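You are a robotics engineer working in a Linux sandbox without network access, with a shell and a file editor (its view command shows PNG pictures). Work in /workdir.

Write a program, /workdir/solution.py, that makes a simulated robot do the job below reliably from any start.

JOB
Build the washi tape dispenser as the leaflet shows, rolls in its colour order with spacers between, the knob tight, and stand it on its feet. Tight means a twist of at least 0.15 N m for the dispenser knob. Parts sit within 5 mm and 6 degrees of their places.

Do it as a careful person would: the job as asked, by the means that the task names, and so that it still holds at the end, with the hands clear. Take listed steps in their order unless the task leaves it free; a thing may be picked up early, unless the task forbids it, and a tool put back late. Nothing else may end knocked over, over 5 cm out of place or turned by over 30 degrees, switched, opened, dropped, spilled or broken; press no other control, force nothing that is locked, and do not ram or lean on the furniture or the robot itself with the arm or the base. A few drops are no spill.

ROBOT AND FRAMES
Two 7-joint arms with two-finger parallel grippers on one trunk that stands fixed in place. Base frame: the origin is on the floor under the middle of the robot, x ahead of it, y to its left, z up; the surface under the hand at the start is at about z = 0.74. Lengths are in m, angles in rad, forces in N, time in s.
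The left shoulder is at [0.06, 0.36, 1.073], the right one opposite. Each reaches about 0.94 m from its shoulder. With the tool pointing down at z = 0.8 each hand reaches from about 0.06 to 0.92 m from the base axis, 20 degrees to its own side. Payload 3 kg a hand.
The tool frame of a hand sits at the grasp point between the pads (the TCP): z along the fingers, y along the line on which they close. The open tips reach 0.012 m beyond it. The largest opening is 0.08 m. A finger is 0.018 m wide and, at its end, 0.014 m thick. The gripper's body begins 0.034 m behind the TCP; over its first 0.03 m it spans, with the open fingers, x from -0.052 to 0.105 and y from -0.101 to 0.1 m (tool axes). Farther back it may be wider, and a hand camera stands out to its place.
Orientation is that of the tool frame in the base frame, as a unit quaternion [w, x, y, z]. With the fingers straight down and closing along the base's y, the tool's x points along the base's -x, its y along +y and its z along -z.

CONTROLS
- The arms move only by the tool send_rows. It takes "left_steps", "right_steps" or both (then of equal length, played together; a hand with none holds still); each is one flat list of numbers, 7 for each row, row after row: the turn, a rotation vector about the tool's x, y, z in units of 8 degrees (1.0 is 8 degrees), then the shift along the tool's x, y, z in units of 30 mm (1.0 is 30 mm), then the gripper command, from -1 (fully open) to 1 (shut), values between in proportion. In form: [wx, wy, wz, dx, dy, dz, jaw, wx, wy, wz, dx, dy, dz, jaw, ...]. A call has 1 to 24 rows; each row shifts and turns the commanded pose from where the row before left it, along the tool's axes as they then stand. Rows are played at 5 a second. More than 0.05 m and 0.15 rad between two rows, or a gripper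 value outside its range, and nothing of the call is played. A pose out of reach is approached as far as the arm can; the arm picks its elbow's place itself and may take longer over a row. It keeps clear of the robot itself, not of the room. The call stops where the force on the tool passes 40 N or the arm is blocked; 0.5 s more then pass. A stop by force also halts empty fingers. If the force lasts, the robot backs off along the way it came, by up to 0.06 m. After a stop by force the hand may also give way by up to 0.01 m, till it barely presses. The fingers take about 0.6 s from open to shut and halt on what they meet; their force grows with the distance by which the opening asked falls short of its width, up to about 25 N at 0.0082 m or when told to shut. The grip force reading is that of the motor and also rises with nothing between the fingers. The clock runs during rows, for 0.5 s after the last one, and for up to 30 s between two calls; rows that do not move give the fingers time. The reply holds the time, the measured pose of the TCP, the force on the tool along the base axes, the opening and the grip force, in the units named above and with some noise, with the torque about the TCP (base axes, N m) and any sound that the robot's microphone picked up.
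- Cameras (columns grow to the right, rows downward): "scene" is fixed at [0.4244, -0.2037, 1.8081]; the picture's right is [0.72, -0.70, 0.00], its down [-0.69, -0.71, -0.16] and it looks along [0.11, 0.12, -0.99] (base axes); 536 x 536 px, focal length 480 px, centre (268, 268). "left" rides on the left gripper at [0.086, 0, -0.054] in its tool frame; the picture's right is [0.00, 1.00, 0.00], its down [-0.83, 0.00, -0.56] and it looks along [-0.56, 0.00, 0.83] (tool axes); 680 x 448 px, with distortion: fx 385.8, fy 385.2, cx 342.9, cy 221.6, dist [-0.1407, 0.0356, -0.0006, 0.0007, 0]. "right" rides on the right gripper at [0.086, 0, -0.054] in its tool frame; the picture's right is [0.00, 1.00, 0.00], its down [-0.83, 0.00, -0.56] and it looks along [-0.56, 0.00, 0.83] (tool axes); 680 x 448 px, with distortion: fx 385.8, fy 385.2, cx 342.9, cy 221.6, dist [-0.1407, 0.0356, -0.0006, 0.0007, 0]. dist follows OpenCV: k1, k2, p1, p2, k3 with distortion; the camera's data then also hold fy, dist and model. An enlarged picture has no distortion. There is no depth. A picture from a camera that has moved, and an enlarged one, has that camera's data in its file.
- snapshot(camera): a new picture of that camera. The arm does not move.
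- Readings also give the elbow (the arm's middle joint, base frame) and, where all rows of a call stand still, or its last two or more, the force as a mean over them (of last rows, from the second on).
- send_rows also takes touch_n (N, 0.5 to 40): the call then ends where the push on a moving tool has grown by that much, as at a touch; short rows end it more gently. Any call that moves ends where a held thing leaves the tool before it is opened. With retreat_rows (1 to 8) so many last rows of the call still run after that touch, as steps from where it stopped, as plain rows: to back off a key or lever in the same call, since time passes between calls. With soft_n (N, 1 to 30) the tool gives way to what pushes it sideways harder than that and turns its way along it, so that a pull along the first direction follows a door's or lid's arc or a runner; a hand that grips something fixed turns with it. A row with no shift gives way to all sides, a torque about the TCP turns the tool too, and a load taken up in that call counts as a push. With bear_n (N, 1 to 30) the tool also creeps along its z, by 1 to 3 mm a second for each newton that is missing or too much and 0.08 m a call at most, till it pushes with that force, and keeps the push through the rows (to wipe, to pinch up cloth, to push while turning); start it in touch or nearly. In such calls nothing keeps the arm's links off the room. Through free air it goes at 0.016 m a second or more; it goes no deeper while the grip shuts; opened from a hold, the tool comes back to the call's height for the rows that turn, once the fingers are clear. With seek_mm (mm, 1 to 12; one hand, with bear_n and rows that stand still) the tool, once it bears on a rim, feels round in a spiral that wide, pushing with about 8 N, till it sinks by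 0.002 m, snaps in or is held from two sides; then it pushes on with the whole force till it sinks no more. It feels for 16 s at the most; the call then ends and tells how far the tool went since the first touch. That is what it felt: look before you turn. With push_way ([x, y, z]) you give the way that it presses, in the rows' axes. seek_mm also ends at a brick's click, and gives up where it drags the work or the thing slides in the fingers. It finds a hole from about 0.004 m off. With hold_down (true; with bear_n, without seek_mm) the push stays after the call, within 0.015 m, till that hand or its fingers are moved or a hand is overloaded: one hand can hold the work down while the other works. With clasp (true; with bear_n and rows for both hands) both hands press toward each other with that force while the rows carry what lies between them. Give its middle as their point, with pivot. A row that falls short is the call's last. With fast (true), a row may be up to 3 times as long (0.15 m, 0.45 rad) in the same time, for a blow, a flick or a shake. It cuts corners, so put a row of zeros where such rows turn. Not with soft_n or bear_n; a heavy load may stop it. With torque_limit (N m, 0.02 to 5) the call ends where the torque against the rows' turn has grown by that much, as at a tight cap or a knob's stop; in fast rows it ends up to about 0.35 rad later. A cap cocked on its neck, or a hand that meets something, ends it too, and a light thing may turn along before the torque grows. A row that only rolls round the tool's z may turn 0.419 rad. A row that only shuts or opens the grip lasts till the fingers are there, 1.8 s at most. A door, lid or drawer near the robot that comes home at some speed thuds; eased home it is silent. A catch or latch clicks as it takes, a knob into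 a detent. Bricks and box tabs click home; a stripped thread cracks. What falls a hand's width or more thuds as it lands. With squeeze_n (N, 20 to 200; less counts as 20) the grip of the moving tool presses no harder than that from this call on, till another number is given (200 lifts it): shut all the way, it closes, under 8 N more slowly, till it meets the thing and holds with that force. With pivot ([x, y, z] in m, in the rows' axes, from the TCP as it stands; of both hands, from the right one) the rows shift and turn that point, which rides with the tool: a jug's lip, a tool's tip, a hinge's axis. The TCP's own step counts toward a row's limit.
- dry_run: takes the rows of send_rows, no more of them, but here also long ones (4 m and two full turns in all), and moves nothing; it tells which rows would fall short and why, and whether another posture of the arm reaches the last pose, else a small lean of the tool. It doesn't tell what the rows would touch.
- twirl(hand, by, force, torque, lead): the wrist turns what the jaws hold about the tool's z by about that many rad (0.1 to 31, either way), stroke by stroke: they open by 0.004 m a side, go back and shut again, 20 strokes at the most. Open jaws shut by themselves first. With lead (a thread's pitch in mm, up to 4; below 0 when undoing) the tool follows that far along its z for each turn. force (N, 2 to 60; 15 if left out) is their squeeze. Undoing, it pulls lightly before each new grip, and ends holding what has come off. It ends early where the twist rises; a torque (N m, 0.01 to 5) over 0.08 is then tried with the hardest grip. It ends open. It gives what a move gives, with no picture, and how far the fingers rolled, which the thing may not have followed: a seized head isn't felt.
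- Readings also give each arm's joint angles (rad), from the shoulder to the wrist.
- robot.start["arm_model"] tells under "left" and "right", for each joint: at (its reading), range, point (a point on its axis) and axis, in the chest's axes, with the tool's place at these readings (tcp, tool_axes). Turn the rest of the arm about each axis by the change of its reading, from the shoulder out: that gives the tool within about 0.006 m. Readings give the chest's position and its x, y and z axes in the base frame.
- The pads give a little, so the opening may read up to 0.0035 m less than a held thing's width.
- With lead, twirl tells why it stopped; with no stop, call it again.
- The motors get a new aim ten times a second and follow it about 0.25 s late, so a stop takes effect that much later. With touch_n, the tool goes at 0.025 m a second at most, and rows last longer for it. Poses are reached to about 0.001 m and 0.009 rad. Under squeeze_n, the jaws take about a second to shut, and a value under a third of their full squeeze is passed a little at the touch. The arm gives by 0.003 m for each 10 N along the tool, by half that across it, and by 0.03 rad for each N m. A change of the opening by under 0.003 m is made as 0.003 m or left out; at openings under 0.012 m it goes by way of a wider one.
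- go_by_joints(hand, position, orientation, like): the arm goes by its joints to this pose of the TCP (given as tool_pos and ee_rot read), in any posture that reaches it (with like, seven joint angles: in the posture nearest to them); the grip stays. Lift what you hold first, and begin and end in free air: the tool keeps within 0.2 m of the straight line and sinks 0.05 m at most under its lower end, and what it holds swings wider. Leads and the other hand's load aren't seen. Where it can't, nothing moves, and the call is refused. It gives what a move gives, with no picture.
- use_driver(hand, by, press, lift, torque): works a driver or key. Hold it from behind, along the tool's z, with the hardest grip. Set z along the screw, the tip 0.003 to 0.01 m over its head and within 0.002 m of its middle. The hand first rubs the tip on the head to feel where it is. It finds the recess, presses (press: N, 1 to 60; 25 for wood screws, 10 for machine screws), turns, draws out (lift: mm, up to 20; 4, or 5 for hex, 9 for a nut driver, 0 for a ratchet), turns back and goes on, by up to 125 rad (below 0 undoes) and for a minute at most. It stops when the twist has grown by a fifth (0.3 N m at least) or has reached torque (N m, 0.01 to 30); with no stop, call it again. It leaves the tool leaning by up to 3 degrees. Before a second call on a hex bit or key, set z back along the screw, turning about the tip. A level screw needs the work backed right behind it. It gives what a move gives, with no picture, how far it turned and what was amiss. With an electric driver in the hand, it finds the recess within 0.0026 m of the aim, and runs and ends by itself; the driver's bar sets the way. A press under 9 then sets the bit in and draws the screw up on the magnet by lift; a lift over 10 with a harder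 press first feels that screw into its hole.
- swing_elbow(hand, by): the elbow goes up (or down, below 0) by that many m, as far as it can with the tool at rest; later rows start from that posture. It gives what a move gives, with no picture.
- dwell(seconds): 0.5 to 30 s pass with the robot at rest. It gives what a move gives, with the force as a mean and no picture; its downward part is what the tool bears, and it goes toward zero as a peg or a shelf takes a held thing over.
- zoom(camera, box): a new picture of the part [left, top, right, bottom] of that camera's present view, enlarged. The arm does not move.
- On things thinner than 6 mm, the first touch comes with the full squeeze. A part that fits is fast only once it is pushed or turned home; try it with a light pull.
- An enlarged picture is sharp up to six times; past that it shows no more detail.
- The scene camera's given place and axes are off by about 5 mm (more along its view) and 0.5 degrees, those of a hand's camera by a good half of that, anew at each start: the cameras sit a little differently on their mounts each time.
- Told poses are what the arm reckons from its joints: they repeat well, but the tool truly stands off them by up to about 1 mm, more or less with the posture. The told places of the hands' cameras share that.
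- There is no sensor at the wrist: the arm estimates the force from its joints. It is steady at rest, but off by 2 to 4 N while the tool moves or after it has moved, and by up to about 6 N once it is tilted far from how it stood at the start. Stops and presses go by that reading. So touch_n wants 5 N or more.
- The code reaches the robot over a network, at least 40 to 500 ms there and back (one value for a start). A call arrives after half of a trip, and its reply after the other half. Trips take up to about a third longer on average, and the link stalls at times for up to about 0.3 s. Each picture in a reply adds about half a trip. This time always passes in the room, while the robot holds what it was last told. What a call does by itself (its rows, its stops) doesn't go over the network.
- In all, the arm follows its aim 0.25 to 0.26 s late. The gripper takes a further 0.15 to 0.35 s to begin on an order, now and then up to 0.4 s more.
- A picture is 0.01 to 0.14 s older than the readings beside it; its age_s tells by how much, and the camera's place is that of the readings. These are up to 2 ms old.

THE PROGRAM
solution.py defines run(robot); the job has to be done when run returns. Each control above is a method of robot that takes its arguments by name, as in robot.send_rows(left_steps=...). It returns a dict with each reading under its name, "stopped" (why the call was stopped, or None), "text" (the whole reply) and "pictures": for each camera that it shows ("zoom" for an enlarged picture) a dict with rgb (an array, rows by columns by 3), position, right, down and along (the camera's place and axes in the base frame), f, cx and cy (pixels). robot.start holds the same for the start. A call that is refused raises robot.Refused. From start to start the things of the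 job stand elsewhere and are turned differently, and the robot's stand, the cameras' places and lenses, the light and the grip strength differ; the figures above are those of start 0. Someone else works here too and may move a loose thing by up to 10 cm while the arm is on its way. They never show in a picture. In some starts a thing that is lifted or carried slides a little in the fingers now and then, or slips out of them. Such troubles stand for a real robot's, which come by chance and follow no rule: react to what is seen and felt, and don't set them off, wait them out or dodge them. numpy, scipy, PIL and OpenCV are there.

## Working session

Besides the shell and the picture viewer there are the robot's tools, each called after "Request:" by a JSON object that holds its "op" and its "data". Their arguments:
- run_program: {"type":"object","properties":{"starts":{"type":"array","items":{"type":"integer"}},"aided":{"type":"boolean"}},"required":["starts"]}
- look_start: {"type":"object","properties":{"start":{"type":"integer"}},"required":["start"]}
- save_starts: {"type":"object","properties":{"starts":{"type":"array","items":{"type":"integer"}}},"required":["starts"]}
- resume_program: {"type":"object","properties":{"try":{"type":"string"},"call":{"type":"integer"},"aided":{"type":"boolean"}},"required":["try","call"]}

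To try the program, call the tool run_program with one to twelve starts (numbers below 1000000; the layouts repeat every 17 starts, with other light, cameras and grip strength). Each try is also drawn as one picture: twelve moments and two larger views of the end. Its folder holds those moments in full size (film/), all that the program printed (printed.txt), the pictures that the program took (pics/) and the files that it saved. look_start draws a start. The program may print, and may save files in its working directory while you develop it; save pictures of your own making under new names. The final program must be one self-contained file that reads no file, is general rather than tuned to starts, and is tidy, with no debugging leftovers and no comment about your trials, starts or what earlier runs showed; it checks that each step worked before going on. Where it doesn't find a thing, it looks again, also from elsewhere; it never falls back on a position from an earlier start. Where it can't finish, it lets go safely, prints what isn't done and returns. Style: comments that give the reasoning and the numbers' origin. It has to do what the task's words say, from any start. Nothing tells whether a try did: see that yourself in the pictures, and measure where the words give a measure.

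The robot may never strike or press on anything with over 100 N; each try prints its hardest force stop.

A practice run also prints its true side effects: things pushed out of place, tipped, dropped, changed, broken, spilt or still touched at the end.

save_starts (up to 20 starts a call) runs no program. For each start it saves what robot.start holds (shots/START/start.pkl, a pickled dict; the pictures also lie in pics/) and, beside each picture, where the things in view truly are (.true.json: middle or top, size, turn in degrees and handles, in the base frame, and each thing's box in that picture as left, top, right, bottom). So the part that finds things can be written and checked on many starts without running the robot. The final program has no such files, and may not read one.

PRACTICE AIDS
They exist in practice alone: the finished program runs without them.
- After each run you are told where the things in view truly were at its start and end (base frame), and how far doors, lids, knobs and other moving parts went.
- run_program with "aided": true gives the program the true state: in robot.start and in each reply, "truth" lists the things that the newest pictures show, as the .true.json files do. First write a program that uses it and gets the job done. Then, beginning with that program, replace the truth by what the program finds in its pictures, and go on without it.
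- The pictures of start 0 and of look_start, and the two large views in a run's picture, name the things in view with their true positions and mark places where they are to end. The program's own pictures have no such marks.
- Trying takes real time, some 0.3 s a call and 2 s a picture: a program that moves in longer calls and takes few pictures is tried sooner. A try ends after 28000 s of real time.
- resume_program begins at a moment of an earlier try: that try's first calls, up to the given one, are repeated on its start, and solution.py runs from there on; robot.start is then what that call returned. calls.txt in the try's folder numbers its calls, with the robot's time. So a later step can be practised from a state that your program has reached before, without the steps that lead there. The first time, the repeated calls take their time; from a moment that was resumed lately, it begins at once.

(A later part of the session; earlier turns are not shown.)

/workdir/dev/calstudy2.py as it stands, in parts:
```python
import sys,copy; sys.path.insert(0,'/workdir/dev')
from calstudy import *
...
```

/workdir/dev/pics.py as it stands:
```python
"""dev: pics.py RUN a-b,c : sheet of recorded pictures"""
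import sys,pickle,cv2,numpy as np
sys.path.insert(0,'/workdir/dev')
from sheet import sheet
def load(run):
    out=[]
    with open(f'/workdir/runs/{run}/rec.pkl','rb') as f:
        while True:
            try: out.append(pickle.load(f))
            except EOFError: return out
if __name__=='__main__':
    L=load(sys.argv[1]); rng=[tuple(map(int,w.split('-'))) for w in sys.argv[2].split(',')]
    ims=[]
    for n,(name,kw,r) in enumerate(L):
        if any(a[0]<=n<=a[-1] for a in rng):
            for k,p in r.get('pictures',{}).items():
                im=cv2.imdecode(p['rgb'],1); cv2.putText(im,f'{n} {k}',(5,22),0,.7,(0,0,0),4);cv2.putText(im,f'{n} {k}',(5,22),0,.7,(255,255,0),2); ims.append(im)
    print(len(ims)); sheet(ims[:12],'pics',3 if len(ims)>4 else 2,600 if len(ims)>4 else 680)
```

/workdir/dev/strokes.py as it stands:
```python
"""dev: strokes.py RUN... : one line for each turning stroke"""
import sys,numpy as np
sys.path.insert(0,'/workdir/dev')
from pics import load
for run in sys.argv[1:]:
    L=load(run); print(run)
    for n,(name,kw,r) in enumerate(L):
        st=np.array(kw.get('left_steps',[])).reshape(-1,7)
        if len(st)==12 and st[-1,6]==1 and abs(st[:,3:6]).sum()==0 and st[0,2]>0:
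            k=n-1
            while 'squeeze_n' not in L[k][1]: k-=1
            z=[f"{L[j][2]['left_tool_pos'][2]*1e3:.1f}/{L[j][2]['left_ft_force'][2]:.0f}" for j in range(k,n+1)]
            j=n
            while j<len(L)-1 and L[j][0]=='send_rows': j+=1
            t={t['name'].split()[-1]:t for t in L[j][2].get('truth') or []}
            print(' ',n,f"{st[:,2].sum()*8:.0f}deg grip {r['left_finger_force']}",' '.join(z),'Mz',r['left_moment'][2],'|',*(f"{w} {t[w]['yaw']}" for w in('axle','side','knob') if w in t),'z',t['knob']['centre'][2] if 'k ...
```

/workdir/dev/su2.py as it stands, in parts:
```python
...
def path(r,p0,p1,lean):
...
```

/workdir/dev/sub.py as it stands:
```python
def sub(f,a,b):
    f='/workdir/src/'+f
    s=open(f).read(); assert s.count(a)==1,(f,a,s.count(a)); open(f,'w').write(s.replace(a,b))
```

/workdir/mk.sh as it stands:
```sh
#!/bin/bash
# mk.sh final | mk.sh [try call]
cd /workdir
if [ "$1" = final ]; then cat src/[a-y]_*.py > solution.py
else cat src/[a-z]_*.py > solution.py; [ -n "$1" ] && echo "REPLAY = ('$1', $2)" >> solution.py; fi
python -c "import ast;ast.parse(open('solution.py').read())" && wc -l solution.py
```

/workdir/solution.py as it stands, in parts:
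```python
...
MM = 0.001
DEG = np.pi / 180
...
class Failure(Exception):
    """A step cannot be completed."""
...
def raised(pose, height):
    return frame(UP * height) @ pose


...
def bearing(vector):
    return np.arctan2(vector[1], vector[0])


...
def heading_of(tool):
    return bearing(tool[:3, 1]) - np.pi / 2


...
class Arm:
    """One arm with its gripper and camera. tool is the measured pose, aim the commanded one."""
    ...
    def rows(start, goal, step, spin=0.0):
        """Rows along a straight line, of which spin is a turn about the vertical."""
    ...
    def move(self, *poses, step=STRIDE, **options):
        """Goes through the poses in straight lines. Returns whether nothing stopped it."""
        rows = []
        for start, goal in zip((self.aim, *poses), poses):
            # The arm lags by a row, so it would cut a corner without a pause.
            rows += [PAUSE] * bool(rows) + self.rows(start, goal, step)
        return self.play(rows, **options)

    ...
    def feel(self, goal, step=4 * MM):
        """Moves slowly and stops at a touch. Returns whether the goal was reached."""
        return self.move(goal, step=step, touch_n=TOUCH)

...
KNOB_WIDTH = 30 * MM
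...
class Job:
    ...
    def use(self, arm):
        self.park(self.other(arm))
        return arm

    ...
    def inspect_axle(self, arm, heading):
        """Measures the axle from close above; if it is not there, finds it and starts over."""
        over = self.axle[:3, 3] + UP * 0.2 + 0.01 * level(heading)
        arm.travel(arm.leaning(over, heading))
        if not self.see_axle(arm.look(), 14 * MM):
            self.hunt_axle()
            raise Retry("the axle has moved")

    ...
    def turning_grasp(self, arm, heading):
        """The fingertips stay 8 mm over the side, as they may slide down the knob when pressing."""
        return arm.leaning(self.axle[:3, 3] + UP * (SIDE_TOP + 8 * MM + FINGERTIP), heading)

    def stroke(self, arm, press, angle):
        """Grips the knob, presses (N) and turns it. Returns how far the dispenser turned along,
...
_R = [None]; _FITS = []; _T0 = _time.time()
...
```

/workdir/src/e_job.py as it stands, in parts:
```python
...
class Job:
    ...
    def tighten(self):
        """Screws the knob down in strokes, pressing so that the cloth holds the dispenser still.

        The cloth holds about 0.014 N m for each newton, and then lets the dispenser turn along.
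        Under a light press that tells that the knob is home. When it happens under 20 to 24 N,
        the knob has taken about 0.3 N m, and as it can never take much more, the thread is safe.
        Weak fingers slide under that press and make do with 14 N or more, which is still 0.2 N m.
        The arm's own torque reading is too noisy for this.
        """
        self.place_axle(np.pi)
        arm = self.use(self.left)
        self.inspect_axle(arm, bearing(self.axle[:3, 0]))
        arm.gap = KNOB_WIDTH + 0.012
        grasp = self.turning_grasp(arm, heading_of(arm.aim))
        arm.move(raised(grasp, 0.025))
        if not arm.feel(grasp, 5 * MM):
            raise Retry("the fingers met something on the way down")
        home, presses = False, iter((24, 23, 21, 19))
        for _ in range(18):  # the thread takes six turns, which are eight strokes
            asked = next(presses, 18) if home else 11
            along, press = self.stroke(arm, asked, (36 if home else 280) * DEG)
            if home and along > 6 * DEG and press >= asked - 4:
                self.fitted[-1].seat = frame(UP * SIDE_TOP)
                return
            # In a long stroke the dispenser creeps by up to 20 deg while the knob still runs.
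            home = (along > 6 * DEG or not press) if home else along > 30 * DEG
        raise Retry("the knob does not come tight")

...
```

```bash
cd /workdir && python dev/strokes.py 029_start135; grep "stroke" runs/029_start135/log.txt | sed 's/np.float64//; s/0.6283185307179586/36/; s/4.886921905584122/280/' | cut -c1-110; cat dev/torque_test.py | head -70
```

```text
029_start135
  108 280deg grip 24.8 885.3/-0 885.2/13 883.8/10 Mz -0.25 | axle -90.0 side -90.0 knob -25.0 z 0.879
  116 280deg grip 24.9 884.9/1 884.9/12 883.6/13 Mz -0.1 | axle -90.0 side -91.0 knob 54.0 z 0.879
  124 280deg grip 24.5 885.1/-1 885.2/12 884.1/12 Mz -0.18 | axle -90.0 side -91.0 knob 136.0 z 0.878
  132 280deg grip 24.7 885.0/-1 885.1/11 883.5/8 Mz -0.02 | axle -93.0 side -94.0 knob -144.0 z 0.877
  140 280deg grip 24.9 885.0/1 884.9/12 883.6/9 Mz -0.06 | axle -102.0 side -102.0 knob -65.0 z 0.876
  148 280deg grip 24.6 885.2/0 885.1/14 882.7/9 Mz -0.21 | axle -118.0 side -119.0 knob 18.0 z 0.876
  156 280deg grip 25.0 885.0/-1 885.0/10 883.3/10 Mz 0.0 | axle -128.0 side -128.0 knob 100.0 z 0.875
  164 280deg grip 24.9 884.7/2 884.7/14 884.4/12 Mz 0.02 | axle -163.0 side -164.0 knob -179.0 z 0.874
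  179 36deg grip 24.6 884.6/0 884.2/26 878.4/14 Mz 0.18 | axle 173.0 side 172.0 knob 149.0 z 0.874
  186 36deg grip 25.0 884.4/-1 881.2/19 880.6/16 Mz -0.07 | axle 138.0 side 138.0 knob 113.0 z 0.874
      fit stroke q=0.72 c=1.00 moved [-0.6 -1.  -0.3]
[111 t=222 w=383] stroke (11, 280) ((0.0032124162418010194), 10.200000000000001) q7 -2.669 [613.4 101.6 740. ]
      fit stroke q=0.73 c=1.00 moved [-0.2  1.8 -0.2]
[119 t=242 w=424] stroke (11, 280) ((0.010564658877699973), 12.0) q7 -2.663 [613.1 103.4 740. ] yaw -1.3 tilt 
      fit stroke q=0.82 c=1.00 moved [ 0.4  0.8 -0.3]
[127 t=263 w=463] stroke (11, 280) ((0.006019576319812092), 13.200000000000001) q7 -2.649 [613.5 104.2 740. ] 
      fit stroke q=0.81 c=1.00 moved [-2.  -1.6 -0.3]
[135 t=283 w=500] stroke (11, 280) ((0.0534306048989861), 8.9) q7 -2.651 [611.5 102.7 740. ] yaw -4.0 tilt 0.0
      fit stroke q=0.83 c=1.00 moved [-3.2 -0.9 -0. ]
[143 t=303 w=537] stroke (11, 280) ((0.14439627034140878), 8.1) q7 -2.644 [608.4 101.7 740. ] yaw -12.2 tilt 0
      fit stroke q=0.95 c=1.00 moved [-4.8 -0.7 -0.5]
[151 t=323 w=579] stroke (11, 280) ((0.29758209937350477), 9.1) q7 -2.635 [603.6 101.  740. ] yaw -29.3 tilt 0
      fit stroke q=0.84 c=1.00 moved [-2.5 -0.6 -0.3]
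[159 t=343 w=620] stroke (11, 280) ((0.16194842095852868), 11.0) q7 -2.623 [601.1 100.5 740. ] yaw -38.6 tilt 
      fit stroke q=0.87 c=1.00 moved [-0.8  4.  -0.4]
[167 t=363 w=662] stroke (11, 280) ((0.6172702183151477), 10.5) q7 -2.609 [600.3 104.5 740. ] yaw -73.9 tilt 0
      fit stroke q=0.99 c=1.00 moved [-2.2 -1.  -0.3]
[175 t=380 w=698] stroke (24, 36) ((0.022008871655906592), 0) q7 -0.122 [598.1 103.5 740. ] yaw -75.2 tilt 0.0
      fit stroke q=0.93 c=1.00 moved [ 3.9 -1.8 -0.1]
[182 t=393 w=726] stroke (23, 36) ((0.39398726000498474), 0) q7 -0.682 [602.  101.7 740. ] yaw -97.8 tilt 0.0 
      fit stroke q=0.95 c=1.00 moved [-1.  -1.  -0.9]
[189 t=408 w=758] stroke (21, 36) ((0.599257341347148), 17.6) q7 -0.681 [601.  100.7 740. ] yaw -132.1 tilt 0.


# ---- dev: forces the doubtful knob paths, then measures the slip torque with torque_limit as a comparator
SKIP_RINGS = True
_state = dict(knob=0, limit=None, hit=None)
_line_up, _lower, _play = Job.line_up, Job.lower, Arm.play
def line_up(self, arm, seat, heading, height):
    if arm.part.shape is KNOB:
        _state["knob"] += 1; _state["first"] = True
        if _state["knob"] == 1: seat = frame(3.5 * MM * level(heading + MISS_WAY)) @ seat
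    return _line_up(self, arm, seat, heading, height)
def lower(self, arm, *a):
    left = _lower(self, arm, *a)
    if arm.part.shape is KNOB and _state.pop("first", False): return max(left, 5 * MM)
    return left
def play(self, rows, **o):
    if _state["limit"] and len(rows) == 12 and rows[0][5] > 0 and not np.any(rows[0][:5]):
        ok = _play(self, rows, torque_limit=_state["limit"]); _state["hit"] = not ok; _state["push"] = self.push; return True
    return _play(self, rows, **o)
Job.line_up, Job.lower, Arm.play = line_up, lower, play
MISS_WAY = 0.0
def _angle():
    y = {t["name"].split()[-1]: t["yaw"] for t in _R[0].truth}
    return (y["knob"] - y["axle"]) % 360 if "knob" in y and "axle" in y else None
def _stairs(self, arm, press, start, count):
    limit, step, line = start, 0.08, []
    for k in range(count):
        _state["limit"] = limit; along, p = self.stroke(arm, press, 40 * DEG); _state["limit"] = None
        line.append(f"{limit:.2f}{'X' if _state['hit'] else 'o'}({p:.0f}N,{np.degrees(along):.0f},{_angle()})")
        limit = max(0.03, limit + (step if _state["hit"] else -step)); step = max(0.03, step * 0.7)
    print(f"T press {press}:", *line)
def _tighten(self):
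    arm = self.use(self.left)
    self.inspect_axle(arm, bearing(self.axle[:3, 0]))
    arm.gap = KNOB_WIDTH + 0.012
    grasp = self.turning_grasp(arm, heading_of(arm.aim))
    arm.move(raised(grasp, 0.025)); arm.feel(grasp, 5 * MM)
    self.stroke(arm, 11, 280 * DEG)
    _stairs(self, arm, 11, 0.2, 10)
    for _ in range(9):
        if self.stroke(arm, 11, 280 * DEG)[0] > 30 * DEG: break
    for press, start in ((11, 0.35), (15, 0.42), (20, 0.5)): _stairs(self, arm, press, start, 8)
    raise Failure("end of test")
Job.tighten = _tighten
```

```bash
cd /workdir && cat > dev/weak_test.py <<'EOF'


# ---- dev: heavy strokes with weak grips
SKIP_RINGS = True
_state = dict(limit=None, hit=None, z=None)
_play = Arm.play
def play(self, rows, **o):
    if len(rows) == 12 and rows[0][5] > 0 and not np.any(rows[0][:5]):
        a = (self.tool[2, 3], self.push)
        ok = _play(self, rows, **({"torque_limit": _state["limit"]} if _state["limit"] else {}))
        _state["hit"] = not ok; _state["z"] = f"{a[0]*1e3:.1f}/{a[1]:.0f} -> {self.tool[2,3]*1e3:.1f}/{self.push:.0f} aim {self.aim[2,3]*1e3:.1f}"; return True
    return _play(self, rows, **o)
Arm.play = play
def _angle():
    y = {t["name"].split()[-1]: t["yaw"] for t in _R[0].truth}
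    return (y["knob"] - y["axle"]) % 360 if "knob" in y and "axle" in y else None
def _one(self, arm, asked, angle, limit=None):
    _state.update(limit=limit, z=None); along, p = self.stroke(arm, asked, angle * DEG); _state["limit"] = None
    print(f" W asked {asked} {angle}deg lim {limit} hit {_state['hit']}: {_state['z']} press {p:.1f} along {np.degrees(along):.0f} knob {_angle()} at {(self.axle[:2,3]*1e3).round()}")
    return along
def _tighten(self):
    arm = self.use(self.left)
    self.inspect_axle(arm, bearing(self.axle[:3, 0]))
    arm.gap = KNOB_WIDTH + 0.012
    grasp = self.turning_grasp(arm, heading_of(arm.aim))
    arm.move(raised(grasp, 0.025)); arm.feel(grasp, 5 * MM)
    for _ in range(10):
        if _one(self, arm, 11, 280) > 30 * DEG: break
    for asked in (7, 7, 11, 14, 16, 16, 17, 18, 18, 19, 21, 21, 24) + (16, 17, 18, 19) * 3: _one(self, arm, asked, 36)
    limit, step = 0.3, 0.08
    for k in range(7):
        _one(self, arm, 17, 40, round(limit, 3))
        limit = max(0.03, limit + (step if _state["hit"] else -step)); step = max(0.03, step * 0.7)
    raise Failure("end of test")
Job.tighten = _tighten
EOF
./mk.sh >/dev/null && cat dev/weak_test.py >> solution.py
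```

```text
(no output)
```

Request:
{"op": "run_program", "data": {"starts": [135,120], "aided": true}}

```text
start 135: the program ran to its end; ended at 808 s after 394 calls; force stops 0; side effects: none; picture: runs/030_start135/film.png
truly, at the start (base frame, m): dispenser axle middle [0.712, 0.131, 0.808], turned -6.0 degrees; pink washi roll middle [0.657, 0.368, 0.751], turned -83.0 degrees; spacer disc middle [0.566, -0.082, 0.753], turned -91.0 degrees; orange washi roll middle [0.568, 0.437, 0.751], turned -83.0 degrees; spacer disc middle [0.565, -0.162, 0.753], turned -91.0 degrees; yellow washi roll middle [0.667, 0.288, 0.751], turned -83.0 degrees; spacer disc middle [0.563, -0.242, 0.753], turned -91.0 degrees; green washi roll middle [0.588, 0.278, 0.751], turned -83.0 degrees; spacer disc middle [0.646, -0.083, 0.753], turned -91.0 degrees; blue washi roll middle [0.647, 0.447, 0.751], turned -83.0 degrees; spacer disc middle [0.645, -0.163, 0.753], turned -91.0 degrees; purple washi roll middle [0.578, 0.357, 0.751], turned -83.0 degrees; tape rail middle [0.732, 0.427, 0.809], turned -83.0 degrees; dispenser side middle [0.727, -0.16, 0.756], turned 179.0 degrees; dispenser knob middle [0.744, 0.333, 0.753], turned -83.0 degrees; green spacer tray middle [0.647, -0.163, 0.746], turned -91.0 degrees
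truly, at the end (base frame, m): dispenser axle middle [0.672, 0.142, 0.808], turned -22.0 degrees; spacer disc middle [0.566, -0.082, 0.753], turned -91.0 degrees; orange washi roll middle [0.568, 0.437, 0.751], turned -83.0 degrees; spacer disc middle [0.565, -0.162, 0.753], turned -91.0 degrees; yellow washi roll middle [0.667, 0.288, 0.751], turned -83.0 degrees; spacer disc middle [0.563, -0.242, 0.753], turned -91.0 degrees; spacer disc middle [0.646, -0.083, 0.753], turned -91.0 degrees; spacer disc middle [0.645, -0.163, 0.753], turned -91.0 degrees; tape rail middle [0.666, 0.11, 0.802], turned -15.0 degrees; dispenser side middle [0.672, 0.142, 0.861], turned -24.0 degrees; dispenser knob middle [0.675, 0.154, 0.874], turned -56.0 degrees; green spacer tray middle [0.647, -0.163, 0.746], turned -91.0 degrees; grey tape tray middle [0.659, 0.368, 0.757], turned -83.0 degrees
[0 t=0] wall 00:10:11
[392 t=802] Stopped: end of test. Not done: tighten the knob; stand the dispenser on its feet.
[394 t=808] end wall 00:34:42

start 120: the program ran to its end; ended at 715 s after 405 calls; force stops 0; side effects: none; picture: runs/030_start120/film.png
truly, at the start (base frame, m): dispenser axle middle [0.556, 0.09, 0.808], turned 51.0 degrees; pink washi roll middle [0.586, 0.367, 0.751], turned -85.0 degrees; spacer disc middle [0.529, -0.088, 0.753], turned -96.0 degrees; orange washi roll middle [0.499, 0.44, 0.751], turned -85.0 degrees; spacer disc middle [0.521, -0.167, 0.753], turned -96.0 degrees; yellow washi roll middle [0.593, 0.288, 0.751], turned -85.0 degrees; spacer disc middle [0.513, -0.247, 0.753], turned -96.0 degrees; green washi roll middle [0.514, 0.28, 0.751], turned -85.0 degrees; spacer disc middle [0.609, -0.096, 0.753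], turned -96.0 degrees; blue washi roll middle [0.579, 0.447, 0.751], turned -85.0 degrees; spacer disc middle [0.601, -0.175, 0.753], turned -96.0 degrees; purple washi roll middle [0.506, 0.36, 0.751], turned -85.0 degrees; tape rail middle [0.663, 0.425, 0.809], turned -85.0 degrees; dispenser side middle [0.683, -0.179, 0.756], turned 174.0 degrees; dispenser knob middle [0.672, 0.33, 0.753], turned -85.0 degrees; green spacer tray middle [0.603, -0.176, 0.746], turned -96.0 degrees
truly, at the end (base frame, m): dispenser axle middle [0.625, 0.073, 0.808], turned 30.0 degrees; pink washi roll middle [0.586, 0.367, 0.751], turned -85.0 degrees; spacer disc middle [0.529, -0.088, 0.753], turned -96.0 degrees; orange washi roll middle [0.499, 0.44, 0.751], turned -85.0 degrees; spacer disc middle [0.521, -0.167, 0.753], turned -96.0 degrees; yellow washi roll middle [0.593, 0.288, 0.751], turned -85.0 degrees; spacer disc middle [0.513, -0.247, 0.753], turned -96.0 degrees; green washi roll middle [0.514, 0.28, 0.751], turned -85.0 degrees; spacer disc middle [0.609, -0.096, 0.753], turned -96.0 degrees; blue washi roll middle [0.579, 0.447, 0.751], turned -85.0 degrees; spacer disc middle [0.601, -0.175, 0.753], turned -96.0 degrees; purple washi roll middle [0.506, 0.36, 0.751], turned -85.0 degrees; tape rail middle [0.645, 0.048, 0.802], turned 35.0 degrees; dispenser side middle [0.624, 0.072, 0.861], turned 29.0 degrees; dispenser knob middle [0.617, 0.083, 0.874], turned 51.0 degrees; grey tape tray middle [0.588, 0.368, 0.757], turned -85.0 degrees
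[0 t=0] wall 00:10:11
[403 t=709] Stopped: end of test. Not done: tighten the knob; stand the dispenser on its feet.
[405 t=715] end wall 00:32:47
```

```bash
cd /workdir && for r in 135 120; do echo == $r; grep "^ W " runs/030_start$r/log.txt | sed 's/ lim None hit False//; s/^ W asked//' | tail -n +6 | cut -c1-120; done
```

```text
== 135
 11 280deg: 885.1/12 -> 883.1/10 aim 878.4 press 9.2 along 3 knob 111.0 at [615. 102.]
 11 280deg: 884.9/10 -> 883.2/11 aim 878.4 press 12.8 along 3 knob 195.0 at [614. 102.]
 11 280deg: 884.8/11 -> 884.2/14 aim 878.4 press 14.7 along 69 knob 343.0 at [616. 101.]
 7 36deg: 884.5/8 -> 884.2/8 aim 880.8 press 7.5 along 40 knob 341.0 at [611.  99.]
 7 36deg: 884.4/6 -> 883.9/8 aim 880.8 press 10.2 along 33 knob 340.0 at [612.  99.]
 11 36deg: 884.4/11 -> 884.2/12 aim 878.4 press 14.2 along 33 knob 337.0 at [613. 100.]
 14 36deg: 884.3/15 -> 884.0/17 aim 876.6 press 18.2 along 33 knob 335.0 at [615. 102.]
 16 36deg: 884.2/18 -> 884.1/17 aim 875.4 press 17.5 along 34 knob 334.0 at [618. 104.]
 16 36deg: 884.2/18 -> 884.2/17 aim 875.4 press 16.5 along 33 knob 333.0 at [621. 105.]
 17 36deg: 884.3/19 -> 884.0/19 aim 874.8 press 20.2 along 29 knob 333.0 at [624. 109.]
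 18 36deg: 884.3/19 -> 881.5/16 aim 874.2 press 18.0 along 23 knob 332.0 at [627. 113.]
 18 36deg: 884.2/19 -> 880.2/13 aim 874.2 press 12.6 along 29 knob 332.0 at [629. 115.]
 19 36deg: 884.2/21 -> 880.8/14 aim 873.6 press 14.5 along 30 knob 331.0 at [631. 118.]
 21 36deg: 884.4/22 -> 880.4/12 aim 872.4 press 12.1 along 27 knob 331.0 at [632. 120.]
 21 36deg: 884.6/23 -> 879.1/15 aim 872.4 press 14.0 along 28 knob 331.0 at [632. 121.]
 24 36deg: 880.8/26 -> 878.0/19 aim 867.7 press 0.0 along 34 knob 329.0 at [636. 120.]
 16 36deg: 884.4/19 -> 882.6/14 aim 875.4 press 13.0 along 29 knob 330.0 at [636. 121.]
 17 36deg: 884.4/20 -> 881.5/14 aim 874.8 press 13.2 along 29 knob 329.0 at [637. 123.]
 18 36deg: 884.3/19 -> 883.9/18 aim 874.2 press 19.0 along 34 knob 329.0 at [641. 127.]
 19 36deg: 884.1/22 -> 880.7/14 aim 873.6 press 12.8 along 23 knob 329.0 at [641. 130.]
 16 36deg: 884.2/18 -> 881.6/11 aim 875.4 press 10.6 along 31 knob 329.0 at [643. 132.]
 17 36deg: 884.4/18 -> 884.1/16 aim 874.8 press 15.7 along 39 knob 328.0 at [647. 136.]
 18 36deg: 884.2/21 -> 884.1/20 aim 874.2 press 19.3 along 28 knob 328.0 at [656. 143.]
 19 36deg: 884.4/20 -> 880.3/12 aim 873.6 press 10.9 along 24 knob 328.0 at [654. 146.]
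 16 36deg: 884.4/17 -> 884.3/14 aim 875.4 press 13.9 along 32 knob 327.0 at [657. 149.]
 17 36deg: 884.5/19 -> 883.6/17 aim 874.8 press 15.9 along 27 knob 327.0 at [658. 151.]
 18 36deg: 884.5/18 -> 883.9/17 aim 874.2 press 17.4 along 30 knob 327.0 at [665. 152.]
 19 36deg: 884.2/20 -> 884.1/19 aim 873.6 press 17.5 along 33 knob 327.0 at [666. 152.]
 17 40deg lim 0.3 hit False: 884.1/16 -> 884.2/17 aim 874.8 press 18.2 along 38 knob 327.0 at [665. 152.]
 17 40deg lim 0.22 hit True: 884.5/15 -> 884.2/1 aim 884.2 press 1.2 along 34 knob 326.0 at [669. 154.]
 17 40deg lim 0.276 hit True: 884.2/18 -> 884.4/-0 aim 884.4 press 0.8 along 9 knob 326.0 at [669. 151.]
 17 40deg lim 0.315 hit True: 884.4/18 -> 884.2/-0 aim 884.2 press 1.2 along 3 knob 327.0 at [673. 152.]
 17 40deg lim 0.345 hit False: 884.1/18 -> 881.5/13 aim 874.8 press 13.5 along 31 knob 326.0 at [672. 153.]
 17 40deg lim 0.315 hit False: 884.3/18 -> 884.2/18 aim 874.8 press 17.5 along 37 knob 326.0 at [673. 155.]
 17 40deg lim 0.285 hit True: 884.5/21 -> 884.1/0 aim 884.1 press -1.4 along 19 knob 326.0 at [676. 155.]
== 120
 11 280deg: 885.3/12 -> 883.8/12 aim 878.4 press 12.4 along 16 knob 193.0 at [585.  94.]
 11 280deg: 885.6/14 -> 884.7/14 aim 878.4 press 14.6 along 23 knob 294.0 at [582.  92.]
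 11 280deg: 885.7/13 -> 884.1/11 aim 878.4 press 11.3 along 26 knob 41.0 at [583.  96.]
 11 280deg: 885.4/13 -> 884.2/12 aim 878.4 press 12.7 along 86 knob 37.0 at [582.  94.]
 7 36deg: 885.1/8 -> 884.1/8 aim 880.8 press 8.3 along 33 knob 35.0 at [583.  93.]
 7 36deg: 885.5/8 -> 884.9/8 aim 880.8 press 9.2 along 34 knob 35.0 at [583.  92.]
 11 36deg: 884.8/13 -> 884.3/12 aim 878.4 press 13.2 along 34 knob 33.0 at [585.  92.]
 14 36deg: 885.3/17 -> 884.2/14 aim 876.6 press 15.5 along 31 knob 31.0 at [586.  92.]
 16 36deg: 884.4/17 -> 884.0/16 aim 875.4 press 14.6 along 33 knob 30.0 at [589.  91.]
 16 36deg: 884.5/18 -> 884.1/17 aim 875.4 press 17.1 along 34 knob 28.0 at [587.  92.]
 17 36deg: 884.2/19 -> 883.9/17 aim 874.8 press 17.9 along 34 knob 27.0 at [586.  92.]
 18 36deg: 884.1/19 -> 884.1/20 aim 874.2 press 21.5 along 34 knob 27.0 at [585.  92.]
 18 36deg: 884.2/21 -> 884.1/17 aim 874.2 press 17.0 along 35 knob 26.0 at [585.  92.]
 19 36deg: 884.1/21 -> 881.1/16 aim 873.6 press 16.6 along 30 knob 25.0 at [583.  92.]
 21 36deg: 882.2/22 -> 878.6/15 aim 870.7 press 0.0 along 32 knob 25.0 at [582.  92.]
 21 36deg: 882.7/20 -> 880.5/15 aim 872.4 press 14.1 along 32 knob 25.0 at [580.  93.]
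 24 36deg: 879.9/24 -> 877.2/19 aim 867.6 press 0.0 along 30 knob 25.0 at [581.  94.]
 16 36deg: 884.9/18 -> 883.9/16 aim 875.4 press 14.9 along 34 knob 25.0 at [583.  94.]
 17 36deg: 884.1/17 -> 884.0/17 aim 874.8 press 17.5 along 34 knob 24.0 at [583.  92.]
 18 36deg: 884.5/19 -> 884.1/19 aim 874.2 press 19.5 along 34 knob 24.0 at [583.  91.]
 19 36deg: 884.4/19 -> 884.0/18 aim 873.6 press 19.4 along 35 knob 24.0 at [583.  91.]
 16 36deg: 886.2/20 -> 884.0/13 aim 875.4 press 13.9 along 31 knob 23.0 at [587.  92.]
 17 36deg: 884.1/18 -> 884.0/18 aim 874.8 press 18.6 along 37 knob 24.0 at [589.  93.]
 18 36deg: 884.8/18 -> 884.0/15 aim 874.2 press 16.4 along 35 knob 23.0 at [593.  95.]
 19 36deg: 886.4/22 -> 882.2/15 aim 873.6 press 14.9 along 28 knob 23.0 at [592.  95.]
 16 36deg: 886.7/19 -> 884.1/15 aim 875.4 press 15.4 along 35 knob 23.0 at [595.  95.]
 17 36deg: 886.4/18 -> 883.9/15 aim 874.8 press 16.1 along 28 knob 22.0 at [600.  94.]
 18 36deg: 886.5/20 -> 883.8/16 aim 874.2 press 17.5 along 22 knob 23.0 at [607.  98.]
 19 36deg: 885.8/18 -> 883.8/17 aim 873.6 press 16.2 along 33 knob 22.0 at [613.  98.]
 17 40deg lim 0.3 hit False: 886.5/19 -> 884.1/14 aim 874.8 press 14.7 along 32 knob 22.0 at [618.  96.]
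 17 40deg lim 0.22 hit True: 886.9/19 -> 885.9/0 aim 885.9 press -0.2 along 18 knob 22.0 at [620.  94.]
 17 40deg lim 0.276 hit False: 884.3/18 -> 883.7/18 aim 874.8 press 18.3 along 39 knob 21.0 at [621.  93.]
 17 40deg lim 0.237 hit True: 884.3/20 -> 884.0/-1 aim 884.0 press -1.3 along 9 knob 21.0 at [621.  91.]
 17 40deg lim 0.267 hit True: 884.2/19 -> 883.9/1 aim 883.9 press 1.6 along 11 knob 21.0 at [620.  88.]
 17 40deg lim 0.297 hit True: 884.0/20 -> 884.1/-0 aim 884.1 press 0.3 along 5 knob 21.0 at [617.  83.]
 17 40deg lim 0.327 hit False: 884.2/19 -> 883.5/16 aim 874.8 press 16.8 along 39 knob 21.0 at [616.  83.]
```

```bash
cd /workdir && cat > /tmp/e4.py <<'EOF'
import sys,re; sys.path.insert(0,'/workdir/dev')
from sub import sub
J='e_job.py'
sub(J,'''        Weak fingers slide under that press and make do with 14 N or more, which is still 0.2 N m.
''','''        Weak fingers slide under that press; it is then eased to 16 N, which still gives 0.22 N m.
''')
sub(J,'iter((24, 23, 21, 19))','iter((24, 21, 18))')
sub(J,'next(presses, 18)','next(presses, 16)')
sub(J,'''            if home and along > 6 * DEG and press >= asked - 4:
''','''            if home and along > 6 * DEG and press >= asked - 4:  # the reading is off by up to 4 N
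''')
EOF
python /tmp/e4.py
python - <<'EOF'
import glob,cv2,numpy as np
fs=sorted(glob.glob('/workdir/runs/028_start131/pics/*.png'))
sel=[f for f in fs if 190<=int(f.split('/')[-1][:3])<=250]
print([f.split('/')[-1] for f in sel])
ims=[]
for f in sel[:16]:
    im=cv2.resize(cv2.imread(f),(340,224)); cv2.putText(im,f.split('/')[-1][:-4],(3,16),0,.5,(255,0,0),1); ims.append(im)
while len(ims)%4: ims.append(ims[0]*0)
cv2.imwrite('/workdir/view/pics.png',np.vstack([np.hstack(ims[i:i+4]) for i in range(0,len(ims),4)]))
EOF
```

```text
['190_left.png', '196_left.png', '201_zoom.png', '204_right.png', '210_right.png', '216_zoom.png', '219_left.png', '224_left.png', '230_zoom.png', '232_left.png', '241_left.png', '242_zoom.png', '244_left.png']
```

View /workdir/view/pics.png

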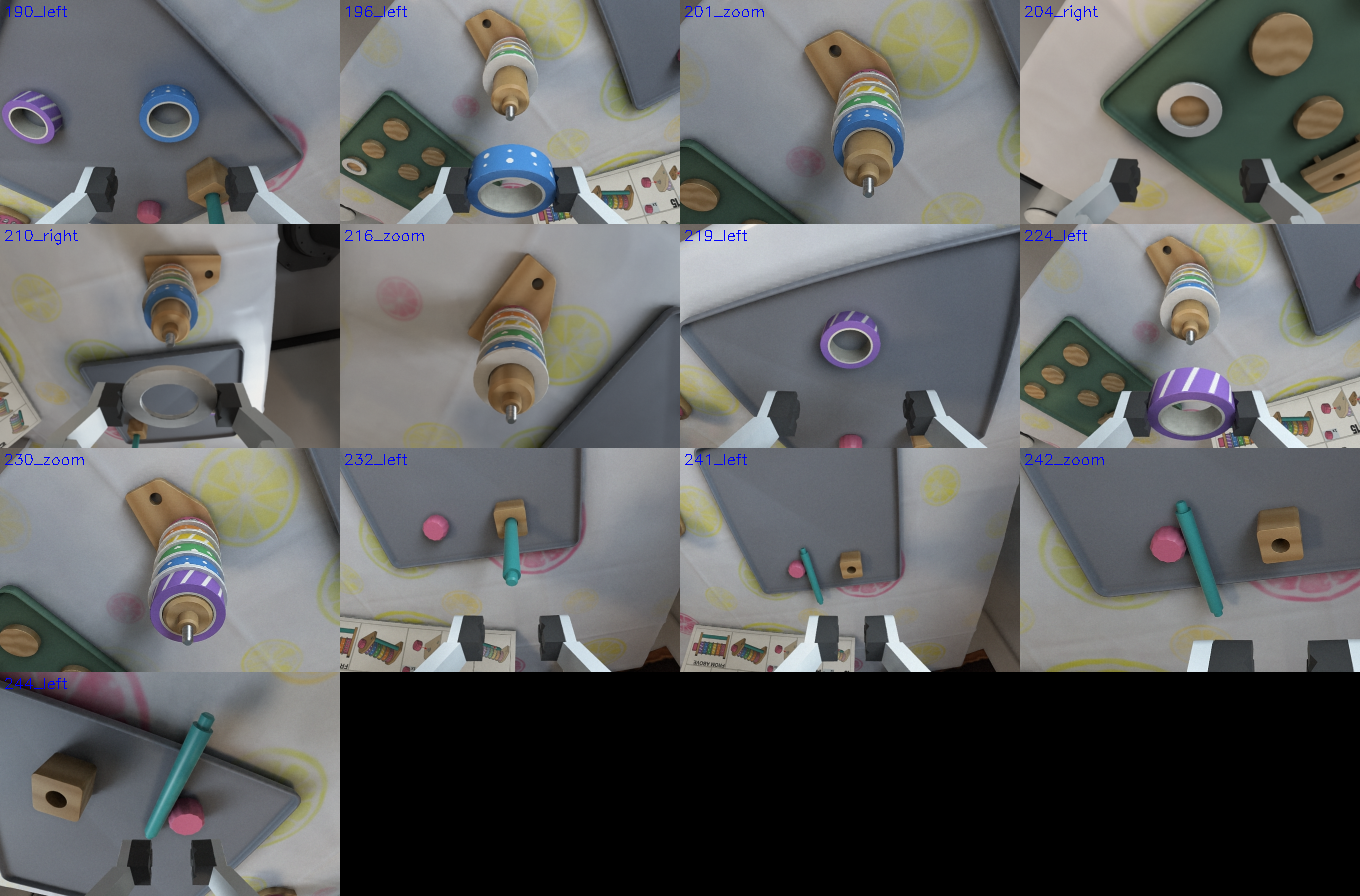

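```bash
cd /workdir && ./mk.sh && awk 'length>100{print FILENAME": "FNR}' src/[a-y]*.py; mkdir -p keep/src_031 && cp src/*.py keep/src_031/
```

```text
1972 solution.py
```

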